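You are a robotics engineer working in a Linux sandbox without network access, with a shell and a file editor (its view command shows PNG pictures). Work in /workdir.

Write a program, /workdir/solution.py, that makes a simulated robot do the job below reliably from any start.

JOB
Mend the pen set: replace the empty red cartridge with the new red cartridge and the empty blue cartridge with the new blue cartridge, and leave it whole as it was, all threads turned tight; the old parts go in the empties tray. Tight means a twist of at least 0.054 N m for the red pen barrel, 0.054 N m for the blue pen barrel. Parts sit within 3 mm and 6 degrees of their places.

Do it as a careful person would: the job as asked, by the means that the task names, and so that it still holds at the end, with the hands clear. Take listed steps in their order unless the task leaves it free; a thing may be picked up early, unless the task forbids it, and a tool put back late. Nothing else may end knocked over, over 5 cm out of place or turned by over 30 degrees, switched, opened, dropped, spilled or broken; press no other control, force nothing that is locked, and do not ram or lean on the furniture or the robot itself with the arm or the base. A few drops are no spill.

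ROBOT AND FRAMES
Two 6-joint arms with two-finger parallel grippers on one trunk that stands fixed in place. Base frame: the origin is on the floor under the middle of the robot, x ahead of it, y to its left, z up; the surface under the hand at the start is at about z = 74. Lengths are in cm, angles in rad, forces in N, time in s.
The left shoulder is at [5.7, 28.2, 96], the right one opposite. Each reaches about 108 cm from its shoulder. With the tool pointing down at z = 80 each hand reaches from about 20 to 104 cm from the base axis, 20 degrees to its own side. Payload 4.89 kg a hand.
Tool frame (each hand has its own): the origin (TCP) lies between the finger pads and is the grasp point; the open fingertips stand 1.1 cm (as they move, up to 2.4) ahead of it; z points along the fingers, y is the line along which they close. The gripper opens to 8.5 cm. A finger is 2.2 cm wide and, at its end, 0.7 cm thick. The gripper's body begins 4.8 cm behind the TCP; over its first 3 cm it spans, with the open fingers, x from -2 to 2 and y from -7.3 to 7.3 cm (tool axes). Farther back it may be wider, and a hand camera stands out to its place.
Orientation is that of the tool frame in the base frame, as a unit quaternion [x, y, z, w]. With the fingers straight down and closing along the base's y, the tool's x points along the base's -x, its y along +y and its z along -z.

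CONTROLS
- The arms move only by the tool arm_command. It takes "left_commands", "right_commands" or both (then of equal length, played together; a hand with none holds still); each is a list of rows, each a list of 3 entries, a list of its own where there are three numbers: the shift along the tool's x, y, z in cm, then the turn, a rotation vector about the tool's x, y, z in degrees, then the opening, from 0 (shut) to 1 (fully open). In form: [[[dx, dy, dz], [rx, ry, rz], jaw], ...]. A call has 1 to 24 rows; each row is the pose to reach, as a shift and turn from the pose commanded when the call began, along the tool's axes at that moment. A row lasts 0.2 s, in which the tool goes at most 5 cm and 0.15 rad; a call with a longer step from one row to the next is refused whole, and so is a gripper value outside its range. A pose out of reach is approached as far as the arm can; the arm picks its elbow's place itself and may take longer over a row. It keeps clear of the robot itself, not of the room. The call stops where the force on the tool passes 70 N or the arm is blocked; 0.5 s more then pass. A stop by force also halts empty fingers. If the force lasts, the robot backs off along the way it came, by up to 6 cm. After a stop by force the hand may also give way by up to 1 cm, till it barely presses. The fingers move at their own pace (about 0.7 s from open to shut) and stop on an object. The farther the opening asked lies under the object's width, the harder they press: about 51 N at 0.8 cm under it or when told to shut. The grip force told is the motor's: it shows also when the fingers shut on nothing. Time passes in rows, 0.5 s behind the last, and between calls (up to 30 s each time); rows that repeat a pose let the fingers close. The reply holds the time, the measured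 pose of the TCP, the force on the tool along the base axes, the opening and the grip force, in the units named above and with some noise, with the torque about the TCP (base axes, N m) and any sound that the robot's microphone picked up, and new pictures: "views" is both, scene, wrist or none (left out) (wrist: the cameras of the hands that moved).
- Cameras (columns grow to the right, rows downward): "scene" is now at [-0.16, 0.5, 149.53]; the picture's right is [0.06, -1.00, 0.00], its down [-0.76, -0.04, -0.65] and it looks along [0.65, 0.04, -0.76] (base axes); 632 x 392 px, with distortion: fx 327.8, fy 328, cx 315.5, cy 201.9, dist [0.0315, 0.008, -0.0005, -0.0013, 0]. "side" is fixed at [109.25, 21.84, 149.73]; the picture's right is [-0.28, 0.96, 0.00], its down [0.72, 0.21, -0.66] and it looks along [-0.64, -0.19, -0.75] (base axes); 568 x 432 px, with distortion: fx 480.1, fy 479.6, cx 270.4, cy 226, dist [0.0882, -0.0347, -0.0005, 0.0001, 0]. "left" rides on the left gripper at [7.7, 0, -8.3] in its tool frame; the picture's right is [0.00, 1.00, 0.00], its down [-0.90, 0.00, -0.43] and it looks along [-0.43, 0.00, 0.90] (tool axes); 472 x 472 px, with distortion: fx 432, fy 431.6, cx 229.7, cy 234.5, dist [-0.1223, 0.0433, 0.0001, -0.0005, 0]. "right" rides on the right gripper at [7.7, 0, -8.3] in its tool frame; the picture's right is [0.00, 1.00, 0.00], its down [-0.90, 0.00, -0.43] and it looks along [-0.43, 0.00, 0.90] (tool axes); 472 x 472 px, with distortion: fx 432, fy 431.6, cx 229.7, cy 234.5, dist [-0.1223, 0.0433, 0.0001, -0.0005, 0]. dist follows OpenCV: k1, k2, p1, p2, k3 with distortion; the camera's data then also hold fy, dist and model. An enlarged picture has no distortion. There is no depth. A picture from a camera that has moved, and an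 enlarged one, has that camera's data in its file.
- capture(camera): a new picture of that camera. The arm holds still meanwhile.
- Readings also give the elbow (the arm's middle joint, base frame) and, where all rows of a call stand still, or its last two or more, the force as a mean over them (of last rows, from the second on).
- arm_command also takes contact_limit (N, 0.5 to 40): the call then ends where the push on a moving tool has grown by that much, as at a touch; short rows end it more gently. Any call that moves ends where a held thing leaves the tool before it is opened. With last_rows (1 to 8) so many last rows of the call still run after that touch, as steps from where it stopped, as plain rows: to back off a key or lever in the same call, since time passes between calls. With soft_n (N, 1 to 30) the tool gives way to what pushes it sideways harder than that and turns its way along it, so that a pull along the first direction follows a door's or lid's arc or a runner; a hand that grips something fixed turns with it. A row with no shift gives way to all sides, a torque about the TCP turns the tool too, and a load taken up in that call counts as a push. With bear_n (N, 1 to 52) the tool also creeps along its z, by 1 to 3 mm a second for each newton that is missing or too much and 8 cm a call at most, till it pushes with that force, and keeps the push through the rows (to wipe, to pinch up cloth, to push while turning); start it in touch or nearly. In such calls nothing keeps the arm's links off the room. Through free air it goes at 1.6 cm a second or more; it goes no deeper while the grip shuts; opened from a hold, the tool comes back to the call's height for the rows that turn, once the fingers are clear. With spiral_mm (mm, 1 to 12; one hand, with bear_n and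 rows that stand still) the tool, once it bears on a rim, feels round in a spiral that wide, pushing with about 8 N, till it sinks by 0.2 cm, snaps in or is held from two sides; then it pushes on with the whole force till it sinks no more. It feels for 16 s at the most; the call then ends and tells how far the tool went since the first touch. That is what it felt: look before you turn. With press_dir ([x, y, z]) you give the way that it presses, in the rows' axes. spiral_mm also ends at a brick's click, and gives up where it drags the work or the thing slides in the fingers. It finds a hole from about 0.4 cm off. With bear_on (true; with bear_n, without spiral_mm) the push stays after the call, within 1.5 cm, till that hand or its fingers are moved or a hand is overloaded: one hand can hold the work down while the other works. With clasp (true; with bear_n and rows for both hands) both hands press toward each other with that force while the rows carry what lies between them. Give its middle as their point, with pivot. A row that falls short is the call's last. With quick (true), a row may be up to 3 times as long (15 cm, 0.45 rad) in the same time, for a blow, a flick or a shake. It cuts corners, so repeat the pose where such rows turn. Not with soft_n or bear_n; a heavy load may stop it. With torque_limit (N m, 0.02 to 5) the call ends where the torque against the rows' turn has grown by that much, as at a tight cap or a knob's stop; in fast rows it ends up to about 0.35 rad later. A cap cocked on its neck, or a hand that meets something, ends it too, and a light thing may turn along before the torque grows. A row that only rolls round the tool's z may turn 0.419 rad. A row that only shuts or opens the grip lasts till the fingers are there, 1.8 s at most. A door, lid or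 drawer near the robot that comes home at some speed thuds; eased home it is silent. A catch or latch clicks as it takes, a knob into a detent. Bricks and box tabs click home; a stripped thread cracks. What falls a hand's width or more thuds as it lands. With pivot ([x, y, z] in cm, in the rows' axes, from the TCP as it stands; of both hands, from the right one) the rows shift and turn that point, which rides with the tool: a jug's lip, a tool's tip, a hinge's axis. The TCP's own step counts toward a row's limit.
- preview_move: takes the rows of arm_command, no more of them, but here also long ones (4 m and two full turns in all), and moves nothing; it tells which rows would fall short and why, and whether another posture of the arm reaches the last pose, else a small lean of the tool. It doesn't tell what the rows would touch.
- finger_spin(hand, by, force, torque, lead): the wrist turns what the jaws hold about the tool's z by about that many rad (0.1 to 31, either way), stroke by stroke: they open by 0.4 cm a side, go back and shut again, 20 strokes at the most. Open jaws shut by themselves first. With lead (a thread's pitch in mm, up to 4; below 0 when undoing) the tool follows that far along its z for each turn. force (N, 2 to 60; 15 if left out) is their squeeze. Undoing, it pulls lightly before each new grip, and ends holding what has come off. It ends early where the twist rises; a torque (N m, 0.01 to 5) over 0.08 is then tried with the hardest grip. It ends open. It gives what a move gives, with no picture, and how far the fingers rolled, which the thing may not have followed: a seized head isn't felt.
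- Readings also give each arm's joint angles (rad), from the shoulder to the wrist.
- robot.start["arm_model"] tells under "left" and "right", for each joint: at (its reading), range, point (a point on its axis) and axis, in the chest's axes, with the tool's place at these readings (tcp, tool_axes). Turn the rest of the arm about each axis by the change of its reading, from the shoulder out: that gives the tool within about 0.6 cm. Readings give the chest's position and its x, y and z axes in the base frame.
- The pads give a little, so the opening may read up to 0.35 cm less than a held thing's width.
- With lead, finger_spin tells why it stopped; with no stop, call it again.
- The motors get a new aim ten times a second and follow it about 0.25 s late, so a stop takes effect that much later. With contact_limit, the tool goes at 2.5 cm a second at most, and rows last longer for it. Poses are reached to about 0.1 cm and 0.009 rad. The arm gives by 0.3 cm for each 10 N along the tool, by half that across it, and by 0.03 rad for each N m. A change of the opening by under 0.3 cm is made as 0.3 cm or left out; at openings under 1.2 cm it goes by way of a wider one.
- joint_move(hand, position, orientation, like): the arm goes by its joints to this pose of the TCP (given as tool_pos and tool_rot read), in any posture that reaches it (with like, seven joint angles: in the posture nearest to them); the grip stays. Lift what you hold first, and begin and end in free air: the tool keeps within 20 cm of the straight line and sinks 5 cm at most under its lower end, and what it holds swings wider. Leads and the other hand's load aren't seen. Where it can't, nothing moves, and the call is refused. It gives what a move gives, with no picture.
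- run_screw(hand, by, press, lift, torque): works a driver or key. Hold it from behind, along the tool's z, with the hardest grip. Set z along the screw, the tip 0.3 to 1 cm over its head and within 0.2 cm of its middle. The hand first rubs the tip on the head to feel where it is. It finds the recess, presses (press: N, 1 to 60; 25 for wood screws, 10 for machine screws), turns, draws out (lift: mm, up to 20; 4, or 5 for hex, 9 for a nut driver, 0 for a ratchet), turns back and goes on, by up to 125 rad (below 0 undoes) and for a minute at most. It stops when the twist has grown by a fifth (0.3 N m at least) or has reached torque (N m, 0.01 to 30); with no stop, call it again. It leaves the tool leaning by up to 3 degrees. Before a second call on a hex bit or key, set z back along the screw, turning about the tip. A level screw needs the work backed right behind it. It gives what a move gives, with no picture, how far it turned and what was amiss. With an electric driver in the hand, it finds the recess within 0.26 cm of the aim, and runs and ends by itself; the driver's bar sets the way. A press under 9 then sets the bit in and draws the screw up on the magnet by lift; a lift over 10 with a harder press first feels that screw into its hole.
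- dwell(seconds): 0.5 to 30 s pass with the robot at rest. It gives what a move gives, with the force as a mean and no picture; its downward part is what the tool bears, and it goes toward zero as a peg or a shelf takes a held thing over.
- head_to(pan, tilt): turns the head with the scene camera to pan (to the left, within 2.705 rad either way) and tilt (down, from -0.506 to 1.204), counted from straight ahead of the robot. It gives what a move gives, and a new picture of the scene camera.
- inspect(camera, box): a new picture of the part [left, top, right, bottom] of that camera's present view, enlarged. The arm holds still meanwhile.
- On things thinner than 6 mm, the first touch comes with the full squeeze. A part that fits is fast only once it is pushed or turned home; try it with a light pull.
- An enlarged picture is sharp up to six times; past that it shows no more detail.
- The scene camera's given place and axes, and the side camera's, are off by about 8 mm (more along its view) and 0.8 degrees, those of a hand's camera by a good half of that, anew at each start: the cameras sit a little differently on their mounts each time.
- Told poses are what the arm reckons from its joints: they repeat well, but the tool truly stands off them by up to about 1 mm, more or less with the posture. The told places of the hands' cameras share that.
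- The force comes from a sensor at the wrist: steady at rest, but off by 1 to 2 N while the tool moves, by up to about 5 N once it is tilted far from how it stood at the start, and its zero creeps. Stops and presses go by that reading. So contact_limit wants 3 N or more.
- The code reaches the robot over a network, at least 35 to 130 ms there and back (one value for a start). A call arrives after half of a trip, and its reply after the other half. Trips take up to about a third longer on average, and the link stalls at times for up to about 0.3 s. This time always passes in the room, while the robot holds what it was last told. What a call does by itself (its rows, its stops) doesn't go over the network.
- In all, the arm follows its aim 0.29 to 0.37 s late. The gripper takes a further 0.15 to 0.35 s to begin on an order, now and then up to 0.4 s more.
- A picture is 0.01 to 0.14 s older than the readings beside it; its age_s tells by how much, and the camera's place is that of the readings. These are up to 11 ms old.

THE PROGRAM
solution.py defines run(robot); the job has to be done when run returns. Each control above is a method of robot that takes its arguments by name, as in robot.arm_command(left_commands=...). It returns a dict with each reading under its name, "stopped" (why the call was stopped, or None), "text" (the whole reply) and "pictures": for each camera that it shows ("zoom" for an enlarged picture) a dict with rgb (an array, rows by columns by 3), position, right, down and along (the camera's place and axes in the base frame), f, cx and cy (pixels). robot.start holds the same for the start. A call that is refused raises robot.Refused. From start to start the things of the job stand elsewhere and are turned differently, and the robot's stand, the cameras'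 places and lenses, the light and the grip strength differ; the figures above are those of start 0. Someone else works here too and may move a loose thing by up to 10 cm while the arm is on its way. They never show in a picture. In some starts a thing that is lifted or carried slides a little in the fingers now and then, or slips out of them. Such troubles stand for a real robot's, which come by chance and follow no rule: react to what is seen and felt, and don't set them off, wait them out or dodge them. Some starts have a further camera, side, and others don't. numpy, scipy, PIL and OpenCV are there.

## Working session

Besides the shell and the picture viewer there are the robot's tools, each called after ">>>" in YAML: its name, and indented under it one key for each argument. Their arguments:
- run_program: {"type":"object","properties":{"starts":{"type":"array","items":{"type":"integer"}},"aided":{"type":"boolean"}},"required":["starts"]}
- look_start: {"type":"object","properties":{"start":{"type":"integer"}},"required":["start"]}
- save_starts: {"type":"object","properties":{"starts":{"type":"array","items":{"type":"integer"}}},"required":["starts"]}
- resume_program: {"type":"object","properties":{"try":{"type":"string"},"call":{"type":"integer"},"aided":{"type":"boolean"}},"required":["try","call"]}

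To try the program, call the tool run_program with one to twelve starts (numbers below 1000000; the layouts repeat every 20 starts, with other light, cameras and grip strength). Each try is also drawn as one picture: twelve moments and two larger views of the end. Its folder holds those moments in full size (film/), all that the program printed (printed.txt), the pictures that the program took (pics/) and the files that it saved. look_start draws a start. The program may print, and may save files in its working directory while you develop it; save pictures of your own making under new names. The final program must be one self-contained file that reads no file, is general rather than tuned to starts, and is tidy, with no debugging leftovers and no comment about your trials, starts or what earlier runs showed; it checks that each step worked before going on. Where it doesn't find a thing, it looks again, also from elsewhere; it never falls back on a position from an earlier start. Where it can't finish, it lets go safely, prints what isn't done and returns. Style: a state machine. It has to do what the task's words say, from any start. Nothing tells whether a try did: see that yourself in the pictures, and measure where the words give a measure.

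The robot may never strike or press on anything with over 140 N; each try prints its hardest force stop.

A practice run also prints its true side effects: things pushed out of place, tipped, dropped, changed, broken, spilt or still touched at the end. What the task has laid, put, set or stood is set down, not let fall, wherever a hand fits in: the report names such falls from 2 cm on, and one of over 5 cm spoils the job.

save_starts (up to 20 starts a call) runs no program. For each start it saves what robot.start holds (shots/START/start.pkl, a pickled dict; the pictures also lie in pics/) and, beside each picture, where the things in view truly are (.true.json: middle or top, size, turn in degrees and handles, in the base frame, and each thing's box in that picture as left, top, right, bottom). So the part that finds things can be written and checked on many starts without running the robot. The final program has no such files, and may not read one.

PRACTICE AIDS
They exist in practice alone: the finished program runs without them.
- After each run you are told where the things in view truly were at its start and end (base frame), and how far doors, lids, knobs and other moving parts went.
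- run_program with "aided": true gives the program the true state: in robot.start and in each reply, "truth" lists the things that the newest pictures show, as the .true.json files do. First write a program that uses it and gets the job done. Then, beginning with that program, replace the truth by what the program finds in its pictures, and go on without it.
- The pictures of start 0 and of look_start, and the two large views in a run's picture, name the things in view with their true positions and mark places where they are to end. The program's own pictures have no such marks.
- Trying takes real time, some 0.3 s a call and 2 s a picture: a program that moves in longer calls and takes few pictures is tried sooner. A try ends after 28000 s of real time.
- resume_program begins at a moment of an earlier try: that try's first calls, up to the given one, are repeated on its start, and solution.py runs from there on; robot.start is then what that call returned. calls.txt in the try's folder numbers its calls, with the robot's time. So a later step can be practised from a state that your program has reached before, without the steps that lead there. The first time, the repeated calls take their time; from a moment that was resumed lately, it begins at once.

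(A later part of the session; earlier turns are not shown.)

```bash
cd /workdir && ls && cat lib0.py && cat vis0.py
```

```text
cal0.py
cal1.py
lib0.py
m1.py
mont.py
pics
runs
shots
solution.py
start0
tab.py
v
vis0.py
import numpy as np, cv2, pickle
from scipy.spatial.transform import Rotation as Rot
from PIL import Image

def down(yaw_deg=0.0, pitch=0.0):
    return Rot.from_euler('z', yaw_deg, degrees=True) * Rot.from_euler('y', pitch, degrees=True) * Rot.from_quat([0,1,0,0])

class Arm:
    def __init__(s, robot, hand):
        s.r, s.h = robot, hand
        s.last = robot.start
        s.p = np.array(robot.start[hand+'_tool_pos'], float)
        s.R = Rot.from_quat(robot.start[hand+'_tool_rot'])
        s.jaw = min(1.0, robot.start[hand+'_grip_width']/8.5)
    def sync(s):
        s.p = np.array(s.last[s.h+'_tool_pos'], float); s.R = Rot.from_quat(s.last[s.h+'_tool_rot'])
    def go(s, p=None, R=None, jaw=None, step=3.0, hold=0, **kw):
        p = s.p if p is None else np.array(p, float)
        R = s.R if R is None else R
        jaw = s.jaw if jaw is None else jaw
        while True:
            d = s.R.inv().apply(p - s.p); rv = (s.R.inv()*R).as_rotvec()
            n = max(1, int(np.ceil(max(np.linalg.norm(d)/step, np.linalg.norm(rv)/0.14))))
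            m = min(n, 24-hold)
            rows = [[list(d*(i+1)/n), list(np.degrees(rv)*(i+1)/n), jaw] for i in range(m)]
            if m == n: rows += [rows[-1]]*hold
            s.last = s.r.arm_command(**{s.h+'_commands': rows}, **kw)
            s.p = s.p + s.R.apply(d*m/n); s.R = s.R*Rot.from_rotvec(rv*m/n); s.jaw = jaw
            if s.last['stopped']:
                s.sync(); break
            if m == n: break
        return s.last
def show(tag, r, h):
    print(tag, 't', r['t'], r[h+'_tool_pos'], r[h+'_tool_rot'], 'F', r[h+'_wrist_force'], 'T', r[h+'_wrist_torque'], 'w', r[h+'_grip_width'], r[h+'_finger_force'], 'stop', r['stopped'])
def truth(r):
    return {t['name']: t for t in r['truth'] if 'centre' in t} if isinstance(r['truth'], list) else r['truth']
import time
def tr(r, *names):
    for t in r['truth']:
        if any(n in t['name'] for n in names): print('   ', t)
def brief(r, h='left'):
    o = 'right' if h=='left' else 'left'
    return ' | '.join(l for l in r['text'].split('\n') if not l.startswith((o,'chest','head',h+'_elbow',h+'_joint')))
def mini(tag, r, h):
    extra = {k:v for k,v in r.items() if k not in ('text','pictures','truth','t','stopped') and not k.startswith(('left','right','chest','head','stopped'))}
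    print(tag, 't', r['t'], r[h+'_tool_pos'], 'F', r[h+'_wrist_force'], r.get(h+'_mean force',''), 'T', r[h+'_wrist_torque'], 'w', r[h+'_grip_width'], r[h+'_finger_force'], (r['stopped'] or '')[:90], extra or '')
def tr(r, *names):
    for t in r['truth']:
        if t['name'] in names and 'centre' in t: print('   ', t['name'], t['centre'], 'yaw', t['yaw'], 'tilt', t['tilt'], t['foot_top_z'])
import numpy as np, cv2
from scipy.spatial.transform import Rotation as Rot
from scipy.optimize import least_squares
from scipy.ndimage import map_coordinates, gaussian_filter1d
class View:
    def __init__(s, pic, mount=None):
        s.rgb = pic['rgb']; s.img = s.rgb.astype(np.float32)
        s.told_p = np.array(pic['position'], float)
        s.told_R = Rot.from_matrix(np.array([pic['right'], pic['down'], pic['along']], float).T).as_matrix()
        s.K = np.array([[pic['f'],0,pic['cx']],[0,pic.get('fy',pic['f']),pic['cy']],[0,0,1.]])
        s.dist = np.array(pic.get('dist', np.zeros(5)), float)
        s.mount(np.zeros(6) if mount is None else mount)
    def mount(s, m):
        s.p = s.told_p + s.told_R @ m[:3]; s.R = s.told_R @ Rot.from_rotvec(m[3:]).as_matrix()
    def project(s, P):
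        P=np.asarray(P,float)
        c = (P - s.p) @ s.R
        x, y = c[...,0]/c[...,2], c[...,1]/c[...,2]
        k1,k2,p1,p2,k3 = s.dist; r2 = np.minimum(x*x+y*y, 2.0); g = 1+k1*r2+k2*r2**2+k3*r2**3
        xd = x*g+2*p1*x*y+p2*(r2+2*x*x); yd = y*g+p1*(r2+2*y*y)+2*p2*x*y
        return np.stack([s.K[0,0]*xd+s.K[0,2], s.K[1,1]*yd+s.K[1,2]], -1)
    def normalised(s, uv):
        n = cv2.undistortPointsIter(np.asarray(uv,float).reshape(-1,1,2), s.K, s.dist, None, None, (3,30,1e-9)).reshape(-1,2)
        return np.c_[n, np.ones(len(n))]
    def on_plane(s, uv, z):
        d = s.normalised(uv) @ s.R.T
        return s.p + d*((z-s.p[2])/d[:,2])[:,None]
    def sample(s, P):
        uv = s.project(P).astype(np.float32)
        return cv2.remap(s.img, uv[...,0], uv[...,1], cv2.INTER_LINEAR, borderMode=cv2.BORDER_CONSTANT, borderValue=(np.nan,)*3)
    def ortho(s, c, half, z, res):
        hx,hy = (half,half) if np.isscalar(half) else half
        X,Y = np.meshgrid(c[0]-np.arange(-hx,hx+1e-6,res), c[1]-np.arange(-hy,hy+1e-6,res), indexing='ij')
        P = np.stack([X,Y,np.full_like(X,z)],-1)
        return s.sample(P), P
```

```bash
cd /workdir && cat cal0.py && cat cal1.py && cat tab.py && cat mont.py && cat solution.py && ls runs
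```

```text
import pickle,sys
from vis0 import *
from PIL import Image
def gold(c):
    return (0.5*(c[...,0]+c[...,1])-c[...,2])/(c.sum(-1)/3+20)
def flange_edges(v, c, z, r=1.55, win=0.5):
    a = np.linspace(0,2*np.pi,90,endpoint=False); rr=np.arange(r-win-0.2,r+win+0.2,0.02)
    P = np.stack([c[0]+np.outer(np.cos(a),rr), c[1]+np.outer(np.sin(a),rr), np.full((len(a),len(rr)),z)],-1)
    S = v.sample(P); 
    g = 0.5*(S[...,0]+S[...,1])-S[...,2]
    d = -gaussian_filter1d(g,2.0,axis=1,order=1)
    out=[]
    for i in range(len(a)):
        if np.isnan(S[i]).any(): continue
        k = 10+np.argmax(d[i,10:-10]); 
        ins, o = S[i,k-8:k-4].mean(0), S[i,k+5:k+10].mean(0)
        if gold(ins)<0.4 or abs(gold(o))>0.3 or ins[1]<0.55*ins[0] or o[0]>1.3*o[1] or o.mean()<50: continue
        den = d[i,k-1]-2*d[i,k]+d[i,k+1]; f = 0.5*(d[i,k-1]-d[i,k+1])/den if den<0 else 0
        rad = rr[k]+np.clip(f,-1,1)*0.02
        out.append([c[0]+rad*np.cos(a[i]), c[1]+rad*np.sin(a[i]), z])
    return v.normalised(v.project(np.array(out))) if len(out)>5 else np.zeros((0,3))
def gap(v, n, c, z0, z1, r):
    d = n@v.R.T; s = d[:,:2]/d[:,2:]; o = v.p[:2]-c[:2]
    h = np.clip(-(s@o)/np.maximum((s*s).sum(1),1e-9), z0-v.p[2], z1-v.p[2])
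    return np.linalg.norm(o+s*h[:,None],axis=1)-r
if __name__=='__main__':
  for st in (0,1,9):
    d=pickle.load(open(f'runs/008_start{st}/data.pkl','rb')); T=d['T']
    for hand in ('left','right'):
      for use in (range(10), [0,1,3,5], [0,1,3,5,6,7], [1,3,5]):
        DD=[x for x in d['D'] if x['hand']==hand and x['tag']=='stand']
        V=[View(DD[i]['pic']) for i in use]
        x=np.r_[np.zeros(6), T['red pen barrel']['centre'][:2], T['blue pen barrel']['centre'][:2], 77.0, 1.55, 0.2]
        for it,win in enumerate((0.7,0.3,0.15)):
            E=[]
            for v in V:
                v.mount(x[:6])
                for j in (0,1): E.append((v,j,flange_edges(v,x[6+2*j:8+2*j],x[10],x[11],win)))
            def res(x):
                for v in V: v.mount(x[:6])
                return np.concatenate([gap(v,n,x[6+2*j:8+2*j],x[10]-x[12],x[10],x[11]) for v,j,n in E]+[x[:3]*0.01, x[3:6]*0.5, [(x[12]-0.2)*0.1]])
            s=least_squares(res,x,loss='soft_l1' if it==0 else 'cauchy',f_scale=0.02,x_scale='jac'); x=s.x
        tru=np.r_[T['red pen barrel']['centre'][:2], T['blue pen barrel']['centre'][:2]]
        print(st,hand,len(V),'t',x[:3].round(3),'w',np.degrees(x[3:6]).round(2),'err',(x[6:10]-tru).round(3),'z,r,h',x[10:].round(3),'sep %.3f'%np.linalg.norm(x[6:8]-x[8:10]),'mad %.4f'%np.median(abs(s.fun)),len(s.fun))
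from cal0 import *
def calib(pics, P0, z0=77.35, fixz=False, verbose=False):
    V=[View(p) for p in pics]
    x=np.r_[np.zeros(6), np.ravel(P0), z0, 1.385]
    for it,win in enumerate((0.8,0.3,0.15)):
        E=[]
        for v in V:
            v.mount(x[:6])
            for j in (0,1): E.append((v,j,flange_edges(v,x[6+2*j:8+2*j],x[10],x[11],win)))
        def res(x):
            for v in V: v.mount(x[:6])
            return np.concatenate([gap(v,n,x[6+2*j:8+2*j],x[10]-0.2,x[10],x[11]) for v,j,n in E])
        def prior(x):
            return np.r_[x[:3]/0.4, x[3:6]/0.008, (np.linalg.norm(x[6:8]-x[8:10])-8.4)/0.005,(x[11]-1.385)/0.01, (x[10]-z0)/(0.001 if fixz else 2)]
        w=1.0
        for k in range(4):
            r=res(x); sc=max(0.015,1.5*np.median(abs(r))); w=1/np.sqrt(1+(r/(2*sc))**2) if (it or k) else np.ones_like(r)
            x=least_squares(lambda x:np.r_[res(x)*w/0.08,prior(x)],x,x_scale='jac',max_nfev=5).x
    r=res(x)
    if verbose:
        for v,j,n in E:
            if len(n)>10:
                c=least_squares(lambda c:gap(v,n,c,x[10]-.2,x[10],x[11]),x[6+2*j:8+2*j],loss='cauchy',f_scale=.02)
                print('    ',V.index(v),j,len(n),(c.x-x[6+2*j:8+2*j]).round(3),np.median(abs(c.fun)).round(4))
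    return x,np.median(abs(r))
if __name__=='__main__':
  for st in (0,1,9):
    d=pickle.load(open(f'runs/008_start{st}/data.pkl','rb')); T=d['T']
    tru=np.r_[T['red pen barrel']['centre'][:2], T['blue pen barrel']['centre'][:2]]
    for hand in ('left','right'):
      DD=[x for x in d['D'] if x['hand']==hand and x['tag']=='stand']
      for use,fz in ((range(10),0), ([0,1,3,5],1), ([0,1,3,5,6,7],0)):
        x,m=calib([DD[i]['pic'] for i in use],tru,fixz=fz,verbose=(st==0 and len(use)==10))
        print(st,hand,len(use),'t',x[:3].round(3),'w',np.degrees(x[3:6]).round(2),'err',(x[6:10]-tru).round(3),'z,r',x[10:].round(3),'mad %.4f'%m)
import json,glob,pickle
for s in range(20):
    th={}
    for f in glob.glob(f'shots/{s}/pics/*.true.json'):
        for t in json.load(open(f))['things']:
            if 'centre' in t: th[t['name']]=t
    d=pickle.load(open(f'shots/{s}/start.pkl','rb'))
    print('==',s,list(d['pictures']),d['left_tool_pos'],d['right_tool_pos'],d['head pan, tilt'],d['chest position'])
    for n,t in sorted(th.items()): print('   ',n,t['centre'],t['size'],t['yaw'],t['foot_top_z'])
import sys
from PIL import Image, ImageDraw
out, cols = sys.argv[1], int(sys.argv[2]); fs = sys.argv[3:]
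ims=[Image.open(f).convert('RGB') for f in fs]
w=max(i.width for i in ims); h=max(i.height for i in ims)
W=Image.new('RGB',(w*cols,h*((len(ims)+cols-1)//cols)))
for k,i in enumerate(ims):
    d=ImageDraw.Draw(i); d.text((2,2),fs[k].split('/')[-1],fill=(255,255,0))
    W.paste(i,((k%cols)*w,(k//cols)*h))
W.save(out)
import numpy as np, cv2, pickle
from scipy.spatial.transform import Rotation as Rot
from PIL import Image

def down(yaw_deg=0.0, pitch=0.0):
    return Rot.from_euler('z', yaw_deg, degrees=True) * Rot.from_euler('y', pitch, degrees=True) * Rot.from_quat([0,1,0,0])

class Arm:
    def __init__(s, robot, hand):
        s.r, s.h = robot, hand
        s.last = robot.start
        s.p = np.array(robot.start[hand+'_tool_pos'], float)
        s.R = Rot.from_quat(robot.start[hand+'_tool_rot'])
        s.jaw = min(1.0, robot.start[hand+'_grip_width']/8.5)
    def sync(s):
        s.p = np.array(s.last[s.h+'_tool_pos'], float); s.R = Rot.from_quat(s.last[s.h+'_tool_rot'])
    def go(s, p=None, R=None, jaw=None, step=3.0, hold=0, **kw):
        p = s.p if p is None else np.array(p, float)
        R = s.R if R is None else R
        jaw = s.jaw if jaw is None else jaw
        while True:
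            d = s.R.inv().apply(p - s.p); rv = (s.R.inv()*R).as_rotvec()
            n = max(1, int(np.ceil(max(np.linalg.norm(d)/step, np.linalg.norm(rv)/0.14))))
            m = min(n, 24-hold)
            rows = [[list(d*(i+1)/n), list(np.degrees(rv)*(i+1)/n), jaw] for i in range(m)]
            if m == n: rows += [rows[-1]]*hold
            s.last = s.r.arm_command(**{s.h+'_commands': rows}, **kw)
            s.p = s.p + s.R.apply(d*m/n); s.R = s.R*Rot.from_rotvec(rv*m/n); s.jaw = jaw
            if s.last['stopped']:
                s.sync(); break
            if m == n: break
        return s.last
def show(tag, r, h):
    print(tag, 't', r['t'], r[h+'_tool_pos'], r[h+'_tool_rot'], 'F', r[h+'_wrist_force'], 'T', r[h+'_wrist_torque'], 'w', r[h+'_grip_width'], r[h+'_finger_force'], 'stop', r['stopped'])
def truth(r):
    return {t['name']: t for t in r['truth'] if 'centre' in t} if isinstance(r['truth'], list) else r['truth']
import time
def tr(r, *names):
    for t in r['truth']:
        if any(n in t['name'] for n in names): print('   ', t)
def brief(r, h='left'):
    o = 'right' if h=='left' else 'left'
    return ' | '.join(l for l in r['text'].split('\n') if not l.startswith((o,'chest','head',h+'_elbow',h+'_joint')))
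def mini(tag, r, h):
    extra = {k:v for k,v in r.items() if k not in ('text','pictures','truth','t','stopped') and not k.startswith(('left','right','chest','head','stopped'))}
    print(tag, 't', r['t'], r[h+'_tool_pos'], 'F', r[h+'_wrist_force'], r.get(h+'_mean force',''), 'T', r[h+'_wrist_torque'], 'w', r[h+'_grip_width'], r[h+'_finger_force'], (r['stopped'] or '')[:90], extra or '')
def tr(r, *names):
    for t in r['truth']:
        if t['name'] in names and 'centre' in t: print('   ', t['name'], t['centre'], 'yaw', t['yaw'], 'tilt', t['tilt'], t['foot_top_z'])
def roll(robot, h, deg, jaw, step=24, dz=0, hold=0, **kw):
    n=int(np.ceil(abs(deg)/step)); rows=[[[0,0,dz*(i+1)/n],[0,0,deg*(i+1)/n],jaw] for i in range(n)]
    return robot.arm_command(**{h+'_commands':rows+[rows[-1]]*hold}, **kw)
def jaw(robot,h,j,hold=1):
    return robot.arm_command(**{h+'_commands':[[[0,0,0],[0,0,0],j]]*hold})
def run(robot):
    h='left'; key="left joints allow a turn about the tool's z of"
    def log(tag,r):
        mini(tag,r,h); print('      q7',r['left_joint angles'][6], r.get(key))
    r=robot.arm_command(left_commands=[[[0,0,0.1],[0,0,0],0]]*2); log('press',r)
    try:
        r=roll(robot,h,160,0,dz=0.045, step=23, torque_limit=0.06); log('turn',r)
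    except robot.Refused as e:
        print('refused',e); r=roll(robot,h,160,0, step=23, torque_limit=0.06); log('turn',r)
    r=robot.capture(camera='left'); tr(r,'red pen barrel')
    for k in range(4):
        r=jaw(robot,h,0.28); log('open',r)
        r=roll(robot,h,-320,0.28,step=23); log('back',r)
        r=robot.arm_command(left_commands=[[[0,0,0.09],[0,0,0],0.28]]); r=jaw(robot,h,0); log('shut',r)
        if k<2:
            r=roll(robot,h,320,0,step=23,torque_limit=0.06); log('turn',r)
        else:
            for i in range(16):
                r=roll(robot,h,20,0,step=10,hold=2); log('turn',r)
                if i%4==3: r=robot.capture(camera='left'); tr(r,'red pen barrel','pen stand','red nib section')
        r=robot.capture(camera='left'); tr(r,'red pen barrel')
002_start0
003_start0
004_start0
005_start0
006_start0
007_start0
007_start1
007_start9
008_start0
008_start1
008_start9
009_start0
010_start0
011_start0
012_start0
```

```bash
cd /workdir && ls shots/0/pics shots/3/pics && python3 mont.py v/sc_a.png 3 $(for s in 0 1 2 3 4 5 6 7 8 9 10 11; do ls shots/$s/pics/*scene.png; done) && python3 tab.py | grep -E "==|mat|stand|rest|tray|holder" | cut -c1-170 | head -70
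```

```text
shots/0/pics:
000_left.json
000_left.png
000_left.true.json
000_right.json
000_right.png
000_right.true.json
000_scene.json
000_scene.png
000_scene.true.json
000_side.json
000_side.png
000_side.true.json

shots/3/pics:
000_left.json
000_left.png
000_left.true.json
000_right.json
000_right.png
000_right.true.json
000_scene.json
000_scene.png
000_scene.true.json
000_side.json
000_side.png
000_side.true.json
== 0 ['scene', 'right', 'left', 'side'] [58.54, 27.59, 109.17] [63.76, -15.49, 101.17] [0.059, 0.859] [0.03, -0.01, 96.0]
    barrel rest [69.6, 27.4, 76.2] [11.0, 5.0, 2.8] -91.0 [74.8, 77.6]
    cartridge holder [63.6, -13.0, 75.6] [12.0, 8.0, 1.7] -91.0 [74.8, 76.5]
    empties tray [59.6, 27.5, 76.0] [10.0, 7.5, 2.5] -91.0 [74.8, 77.3]
    pen stand [60.7, 5.0, 77.3] [18.0, 10.0, 5.0] -93.0 [74.8, 79.8]
    teal work mat [62.8, 7.5, 74.4] [64.0, 28.0, 0.8] -91.0 [74.0, 74.8]
== 1 ['scene', 'right', 'left', 'side'] [65.59, 22.9, 108.57] [60.26, -30.03, 106.63] [0.035, 0.862] [-0.01, 0.03, 96.01]
    barrel rest [70.1, 18.3, 76.2] [11.0, 5.0, 2.8] -90.0 [74.8, 77.6]
    cartridge holder [64.6, -22.2, 75.6] [12.0, 8.0, 1.7] -90.0 [74.8, 76.5]
    empties tray [60.1, 18.2, 76.0] [10.0, 7.5, 2.5] -90.0 [74.8, 77.3]
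    pen stand [61.3, -2.6, 77.3] [18.0, 10.0, 5.0] -99.0 [74.8, 79.8]
    teal work mat [63.6, -1.7, 74.4] [64.0, 28.0, 0.8] -90.0 [74.0, 74.8]
== 2 ['scene', 'right', 'left', 'side'] [57.74, 18.96, 103.41] [58.32, -19.04, 108.67] [0.023, 0.756] [0.01, 0.02, 96.02]
    barrel rest [84.6, 19.3, 76.2] [11.0, 5.0, 2.8] -89.0 [74.8, 77.6]
    cartridge holder [79.6, -21.3, 75.6] [12.0, 8.0, 1.7] -89.0 [74.8, 76.5]
    empties tray [74.6, 19.2, 76.0] [10.0, 7.5, 2.5] -89.0 [74.8, 77.3]
    pen stand [77.1, 1.2, 77.3] [18.0, 10.0, 5.0] -108.0 [74.8, 79.8]
    teal work mat [78.4, -0.8, 74.4] [64.0, 28.0, 0.8] -89.0 [74.0, 74.8]
== 3 ['scene', 'right', 'left', 'side'] [66.5, 35.1, 104.71] [62.79, -21.51, 103.49] [-0.01, 0.782] [0.0, -0.01, 96.0]
    barrel rest [79.4, 28.0, 76.2] [11.0, 5.0, 2.8] -90.0 [74.8, 77.6]
    cartridge holder [74.1, -12.5, 75.6] [12.0, 8.0, 1.7] -90.0 [74.8, 76.5]
    empties tray [65.9, 6.4, 76.0] [10.0, 7.5, 2.5] -95.0 [74.8, 77.3]
    pen stand [78.1, 5.3, 77.3] [18.0, 10.0, 5.0] -101.0 [74.8, 79.8]
    teal work mat [73.0, 8.0, 74.4] [64.0, 28.0, 0.8] -90.0 [74.0, 74.8]
== 4 ['scene', 'right', 'left', 'side'] [60.04, 36.67, 109.03] [53.9, -15.41, 104.66] [0.072, 0.813] [-0.0, -0.01, 96.0]
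    barrel rest [73.7, 30.8, 76.2] [11.0, 5.0, 2.8] -88.0 [74.8, 77.6]
    cartridge holder [69.4, -9.8, 75.6] [12.0, 8.0, 1.7] -88.0 [74.8, 76.5]
    empties tray [63.7, 30.6, 76.0] [10.0, 7.5, 2.5] -88.0 [74.8, 77.3]
    pen stand [67.2, 7.5, 77.3] [18.0, 10.0, 5.0] -77.0 [74.8, 79.8]
    teal work mat [67.8, 10.7, 74.4] [64.0, 28.0, 0.8] -88.0 [74.0, 74.8]
== 5 ['scene', 'right', 'left', 'side'] [52.73, 19.1, 110.93] [53.9, -30.03, 103.46] [-0.129, 0.815] [0.0, 0.02, 95.98]
    barrel rest [75.3, 11.5, 76.2] [11.0, 5.0, 2.8] -91.0 [74.8, 77.6]
    cartridge holder [69.0, -28.9, 75.6] [12.0, 8.0, 1.7] -91.0 [74.8, 76.5]
    empties tray [65.3, 11.7, 76.0] [10.0, 7.5, 2.5] -91.0 [74.8, 77.3]
    pen stand [71.9, -9.0, 77.3] [18.0, 10.0, 5.0] -104.0 [74.8, 79.8]
    teal work mat [68.4, -8.4, 74.4] [64.0, 28.0, 0.8] -91.0 [74.0, 74.8]
== 6 ['scene', 'right', 'left', 'side'] [56.07, 31.07, 105.85] [53.84, -15.59, 107.42] [0.103, 0.843] [0.02, 0.02, 96.0]
    barrel rest [75.2, 22.2, 76.2] [11.0, 5.0, 2.8] -92.0 [74.8, 77.6]
    cartridge holder [68.3, -18.1, 75.6] [12.0, 8.0, 1.7] -92.0 [74.8, 76.5]
    empties tray [65.2, 22.5, 76.0] [10.0, 7.5, 2.5] -92.0 [74.8, 77.3]
    pen stand [65.8, 4.5, 77.3] [18.0, 10.0, 5.0] -110.0 [74.8, 79.8]
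    teal work mat [68.0, 2.4, 74.4] [64.0, 28.0, 0.8] -92.0 [74.0, 74.8]
== 7 ['scene', 'right', 'left', 'side'] [61.37, 25.43, 101.13] [67.79, -34.1, 105.92] [0.133, 0.803] [0.01, 0.0, 96.0]
    barrel rest [73.9, 23.5, 76.2] [11.0, 5.0, 2.8] -89.0 [74.8, 77.6]
    cartridge holder [69.0, -17.0, 75.6] [12.0, 8.0, 1.7] -89.0 [74.8, 76.5]
    empties tray [63.9, 23.4, 76.0] [10.0, 7.5, 2.5] -89.0 [74.8, 77.3]
    pen stand [71.9, 0.6, 77.3] [18.0, 10.0, 5.0] -92.0 [74.8, 79.8]
    teal work mat [67.7, 3.4, 74.4] [64.0, 28.0, 0.8] -89.0 [74.0, 74.8]
== 8 ['scene', 'right', 'left', 'side'] [65.97, 34.82, 104.93] [55.89, -23.35, 104.61] [-0.017, 0.843] [0.0, 0.01, 95.99]
    barrel rest [69.8, 28.0, 76.2] [11.0, 5.0, 2.8] -89.0 [74.8, 77.6]
    cartridge holder [64.8, -12.5, 75.6] [12.0, 8.0, 1.7] -89.0 [74.8, 76.5]
    empties tray [56.7, 6.7, 76.0] [10.0, 7.5, 2.5] -166.0 [74.8, 77.3]
    pen stand [68.8, 11.1, 77.3] [18.0, 10.0, 5.0] -90.0 [74.8, 79.8]
    teal work mat [63.6, 8.0, 74.4] [64.0, 28.0, 0.8] -89.0 [74.0, 74.8]
== 9 ['scene', 'right', 'left', 'side'] [57.22, 16.41, 107.12] [57.93, -28.99, 111.82] [0.024, 0.803] [0.01, -0.0, 95.99]
    barrel rest [79.4, 19.8, 76.2] [11.0, 5.0, 2.8] -92.0 [74.8, 77.6]
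    cartridge holder [72.9, -20.5, 75.6] [12.0, 8.0, 1.7] -92.0 [74.8, 76.5]
    empties tray [69.4, 20.1, 76.0] [10.0, 7.5, 2.5] -92.0 [74.8, 77.3]
    pen stand [70.4, -3.1, 77.3] [18.0, 10.0, 5.0] -144.0 [74.8, 79.8]
    teal work mat [72.4, 0.0, 74.4] [64.0, 28.0, 0.8] -92.0 [74.0, 74.8]
== 10 ['scene', 'right', 'left', 'side'] [55.58, 7.03, 108.51] [59.72, -44.94, 109.66] [-0.18, 0.829] [0.0, 0.0, 96.01]
    barrel rest [69.8, 6.1, 76.2] [11.0, 5.0, 2.8] -91.0 [74.8, 77.6]
    cartridge holder [63.4, -34.3, 75.6] [12.0, 8.0, 1.7] -91.0 [74.8, 76.5]
    empties tray [59.8, 6.3, 76.0] [10.0, 7.5, 2.5] -91.0 [74.8, 77.3]
    pen stand [66.2, -13.1, 77.3] [18.0, 10.0, 5.0] -102.0 [74.8, 79.8]
    teal work mat [62.9, -13.7, 74.4] [64.0, 28.0, 0.8] -91.0 [74.0, 74.8]
== 11 ['scene', 'right', 'left', 'side'] [56.13, 24.97, 107.33] [52.3, -20.04, 109.74] [0.044, 0.833] [0.0, -0.02, 96.0]
    barrel rest [73.5, 26.1, 76.2] [11.0, 5.0, 2.8] -90.0 [74.8, 77.6]
    cartridge holder [67.9, -14.4, 75.6] [12.0, 8.0, 1.7] -90.0 [74.8, 76.5]
    empties tray [63.5, 26.1, 76.0] [10.0, 7.5, 2.5] -90.0 [74.8, 77.3]
```

View /workdir/v/sc_a.png

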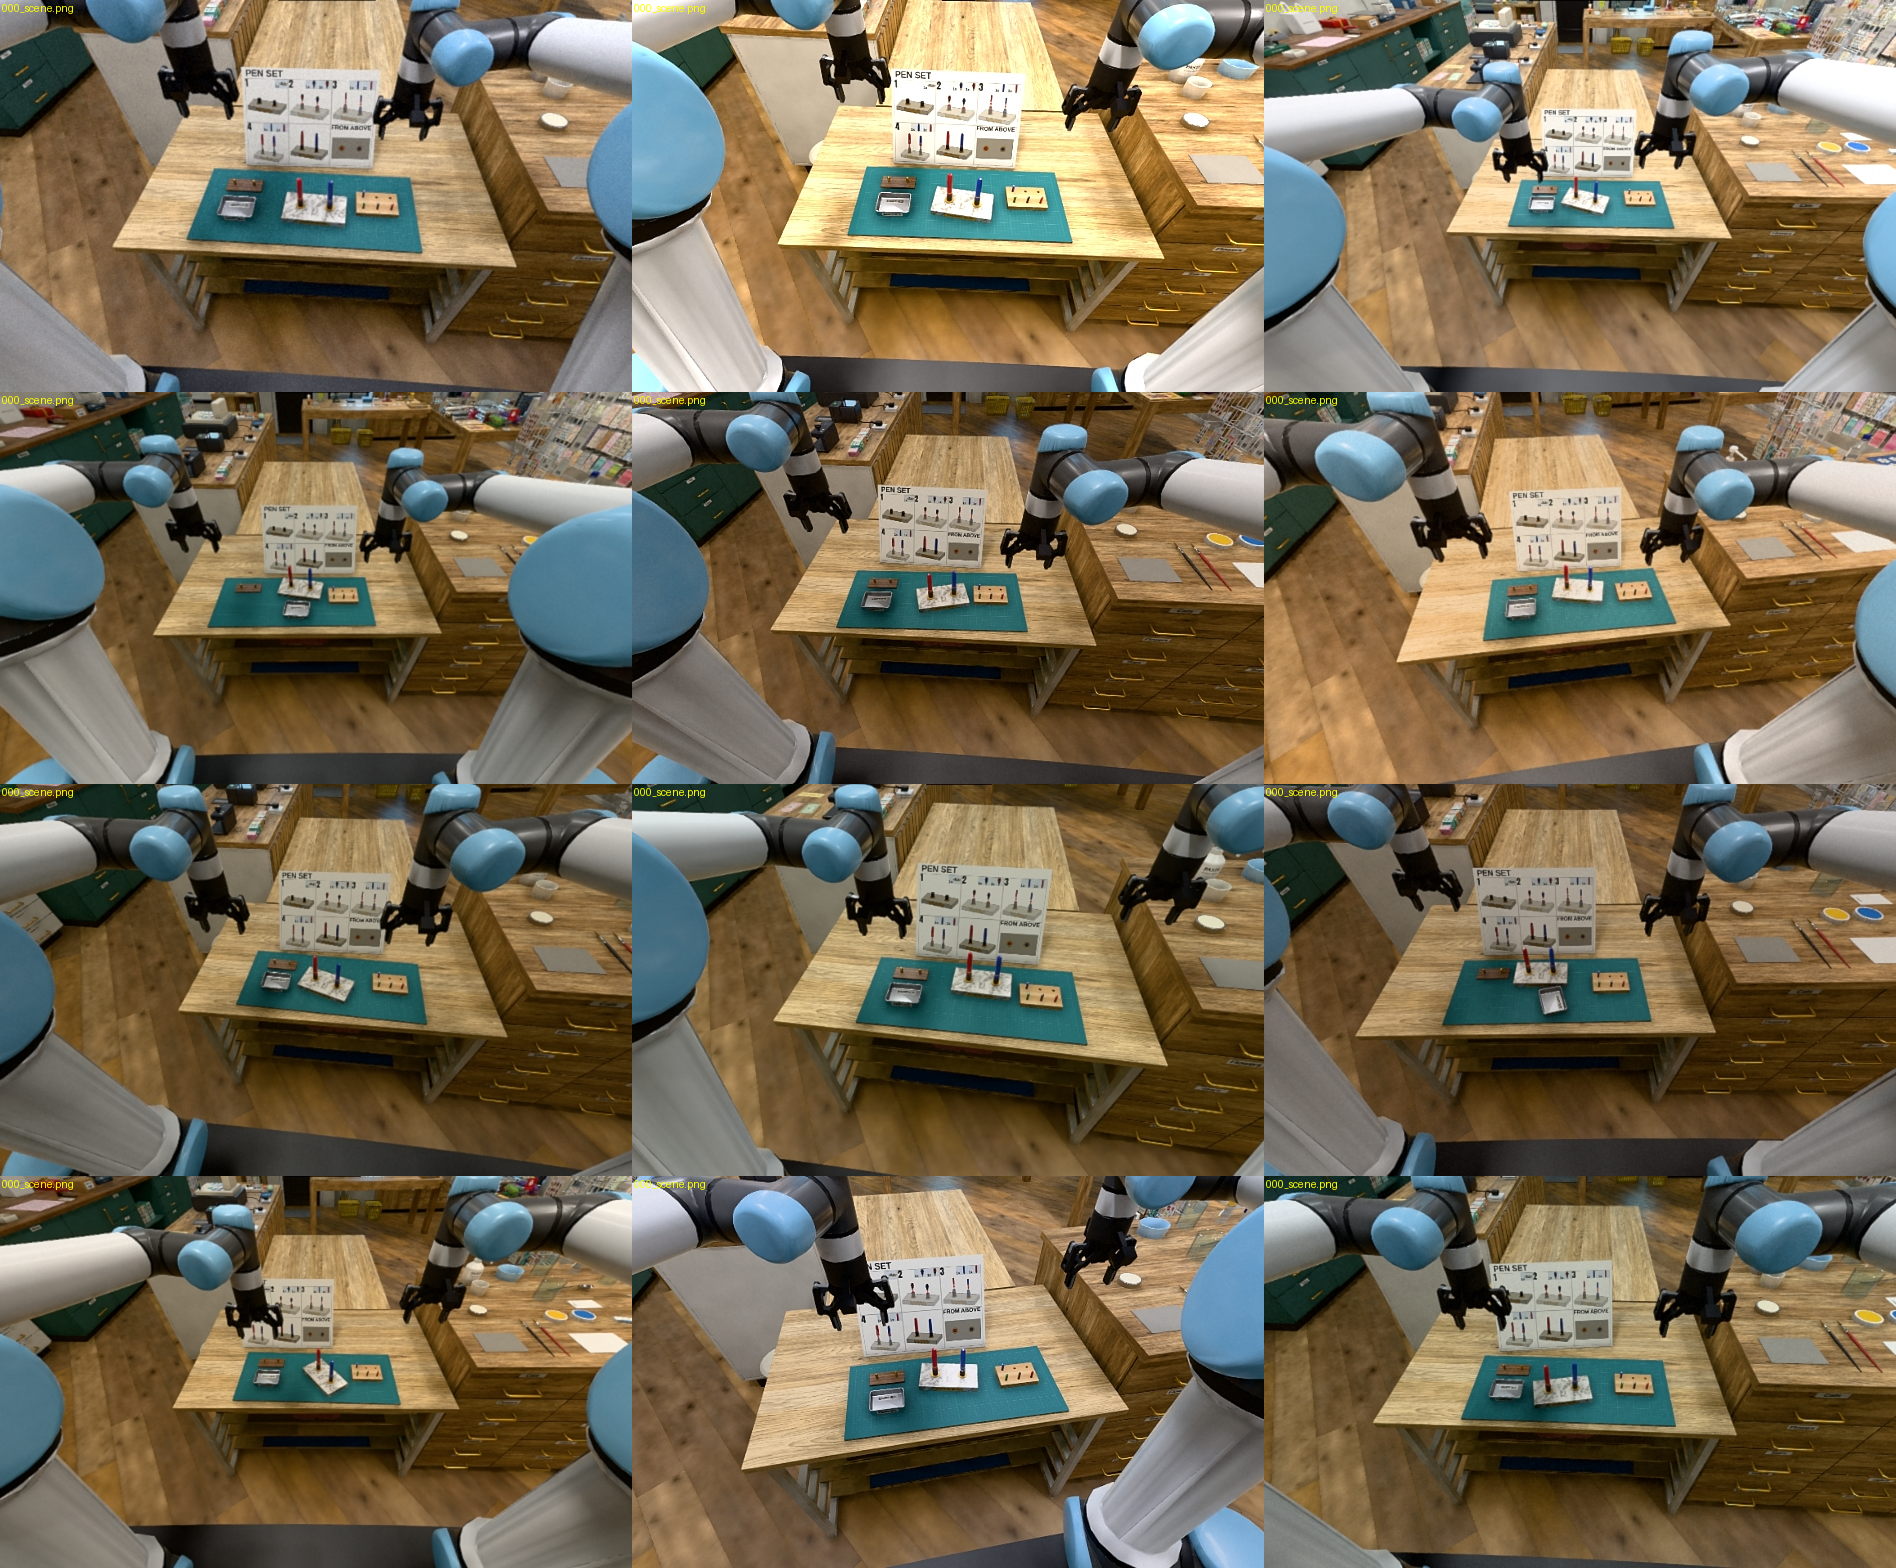

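```bash
cd /workdir && python3 -c "
import pickle
from PIL import Image
d=pickle.load(open('runs/008_start9/data.pkl','rb'))
import numpy as np
for i,x in enumerate(d['D']): print(i,x['tag'],x['hand'],x['pos'],np.round(x['rot'],2),x['w'])
D=d['D']
idx=[0,1,3,6,10,11,12,13,14,15,16,17]
W=Image.new('RGB',(472*4,472*3))
for k,i in enumerate(idx): W.paste(Image.fromarray(D[i]['pic']['rgb']),((k%4)*472,(k//4)*472))
W.save('v/hand9.png')
"
```

```text
0 stand left [70.35, -3.17, 100.0] [0. 1. 0. 0.] 8.52
1 stand left [70.36, -3.09, 92.99] [0.87 0.5  0.   0.  ] 8.52
2 stand left [70.37, -3.1, 92.99] [0.5  0.87 0.   0.  ] 8.52
3 stand left [70.38, -3.1, 93.01] [0. 1. 0. 0.] 8.52
4 stand left [70.39, -3.11, 93.03] [-0.5   0.87  0.    0.  ] 8.52
5 stand left [70.41, -3.11, 92.99] [ 0.86 -0.5  -0.    0.  ] 8.52
6 stand left [62.77, -3.09, 93.34] [0.   0.98 0.   0.22] 8.52
7 stand left [75.56, -3.07, 93.86] [ 0.    0.99 -0.   -0.14] 8.52
8 stand left [69.36, -10.64, 92.96] [ 0.7  -0.68 -0.13 -0.17] 8.52
9 stand left [69.42, 4.53, 92.96] [ 0.69  0.69 -0.13  0.17] 8.52
10 barrel rest left [78.47, 19.82, 92.15] [-0.    1.    0.    0.03] 8.52
11 barrel rest left [78.79, 19.82, 86.13] [-0.    1.    0.    0.03] 8.52
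12 barrel rest left [78.54, 19.79, 91.1] [-0.64  0.77 -0.02  0.02] 8.52
13 barrel rest left [78.55, 19.79, 91.08] [0.64 0.76 0.02 0.02] 8.52
14 empties tray left [68.5, 20.08, 91.56] [ 0.    1.   -0.    0.03] 8.52
15 empties tray left [68.77, 20.08, 85.53] [ 0.    1.   -0.    0.03] 8.52
16 empties tray left [68.58, 20.11, 90.62] [-0.64  0.77 -0.02  0.02] 8.52
17 empties tray left [68.57, 20.08, 90.58] [0.64 0.76 0.02 0.02] 8.52
18 jaw left [68.0, 20.05, 99.56] [ 0.    1.   -0.    0.03] 8.52
19 jaw left [68.0, 20.05, 99.56] [ 0.    1.   -0.    0.03] 2.52
20 jaw left [68.0, 20.05, 99.56] [ 0.    1.   -0.    0.03] 0.0
21 stand right [70.42, -3.09, 99.96] [ 0.  1.  0. -0.] 8.52
22 stand right [70.48, -3.08, 93.0] [0.87 0.5  0.   0.  ] 8.52
23 stand right [70.48, -3.08, 93.02] [0.5  0.87 0.   0.  ] 8.52
24 stand right [70.48, -3.08, 93.04] [-0.  1.  0.  0.] 8.52
25 stand right [70.5, -3.08, 93.05] [-0.5   0.87  0.    0.  ] 8.52
26 stand right [70.47, -3.08, 92.97] [ 0.87 -0.5   0.    0.  ] 8.52
27 stand right [62.77, -3.09, 93.38] [0.   0.98 0.   0.22] 8.52
28 stand right [76.58, -3.08, 93.84] [ 0.    0.98  0.   -0.17] 8.52
29 stand right [70.43, -10.7, 93.31] [ 0.69 -0.69 -0.16 -0.15] 8.52
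30 stand right [70.43, 4.51, 93.29] [ 0.69  0.69 -0.15  0.15] 8.52
31 cartridge holder right [72.92, -20.47, 91.99] [ 0.  1.  0. -0.] 8.52
32 cartridge holder right [72.93, -20.48, 86.01] [ 0.  1.  0. -0.] 8.52
33 cartridge holder right [72.95, -20.47, 90.99] [-0.64  0.76  0.    0.  ] 8.52
34 cartridge holder right [72.96, -20.48, 91.01] [ 0.64  0.77 -0.    0.  ] 8.52
35 jaw right [72.94, -20.48, 100.01] [0. 1. 0. 0.] 8.52
36 jaw right [72.94, -20.48, 100.01] [0. 1. 0. 0.] 2.56
37 jaw right [72.94, -20.48, 100.01] [0. 1. 0. 0.] 0.0
```

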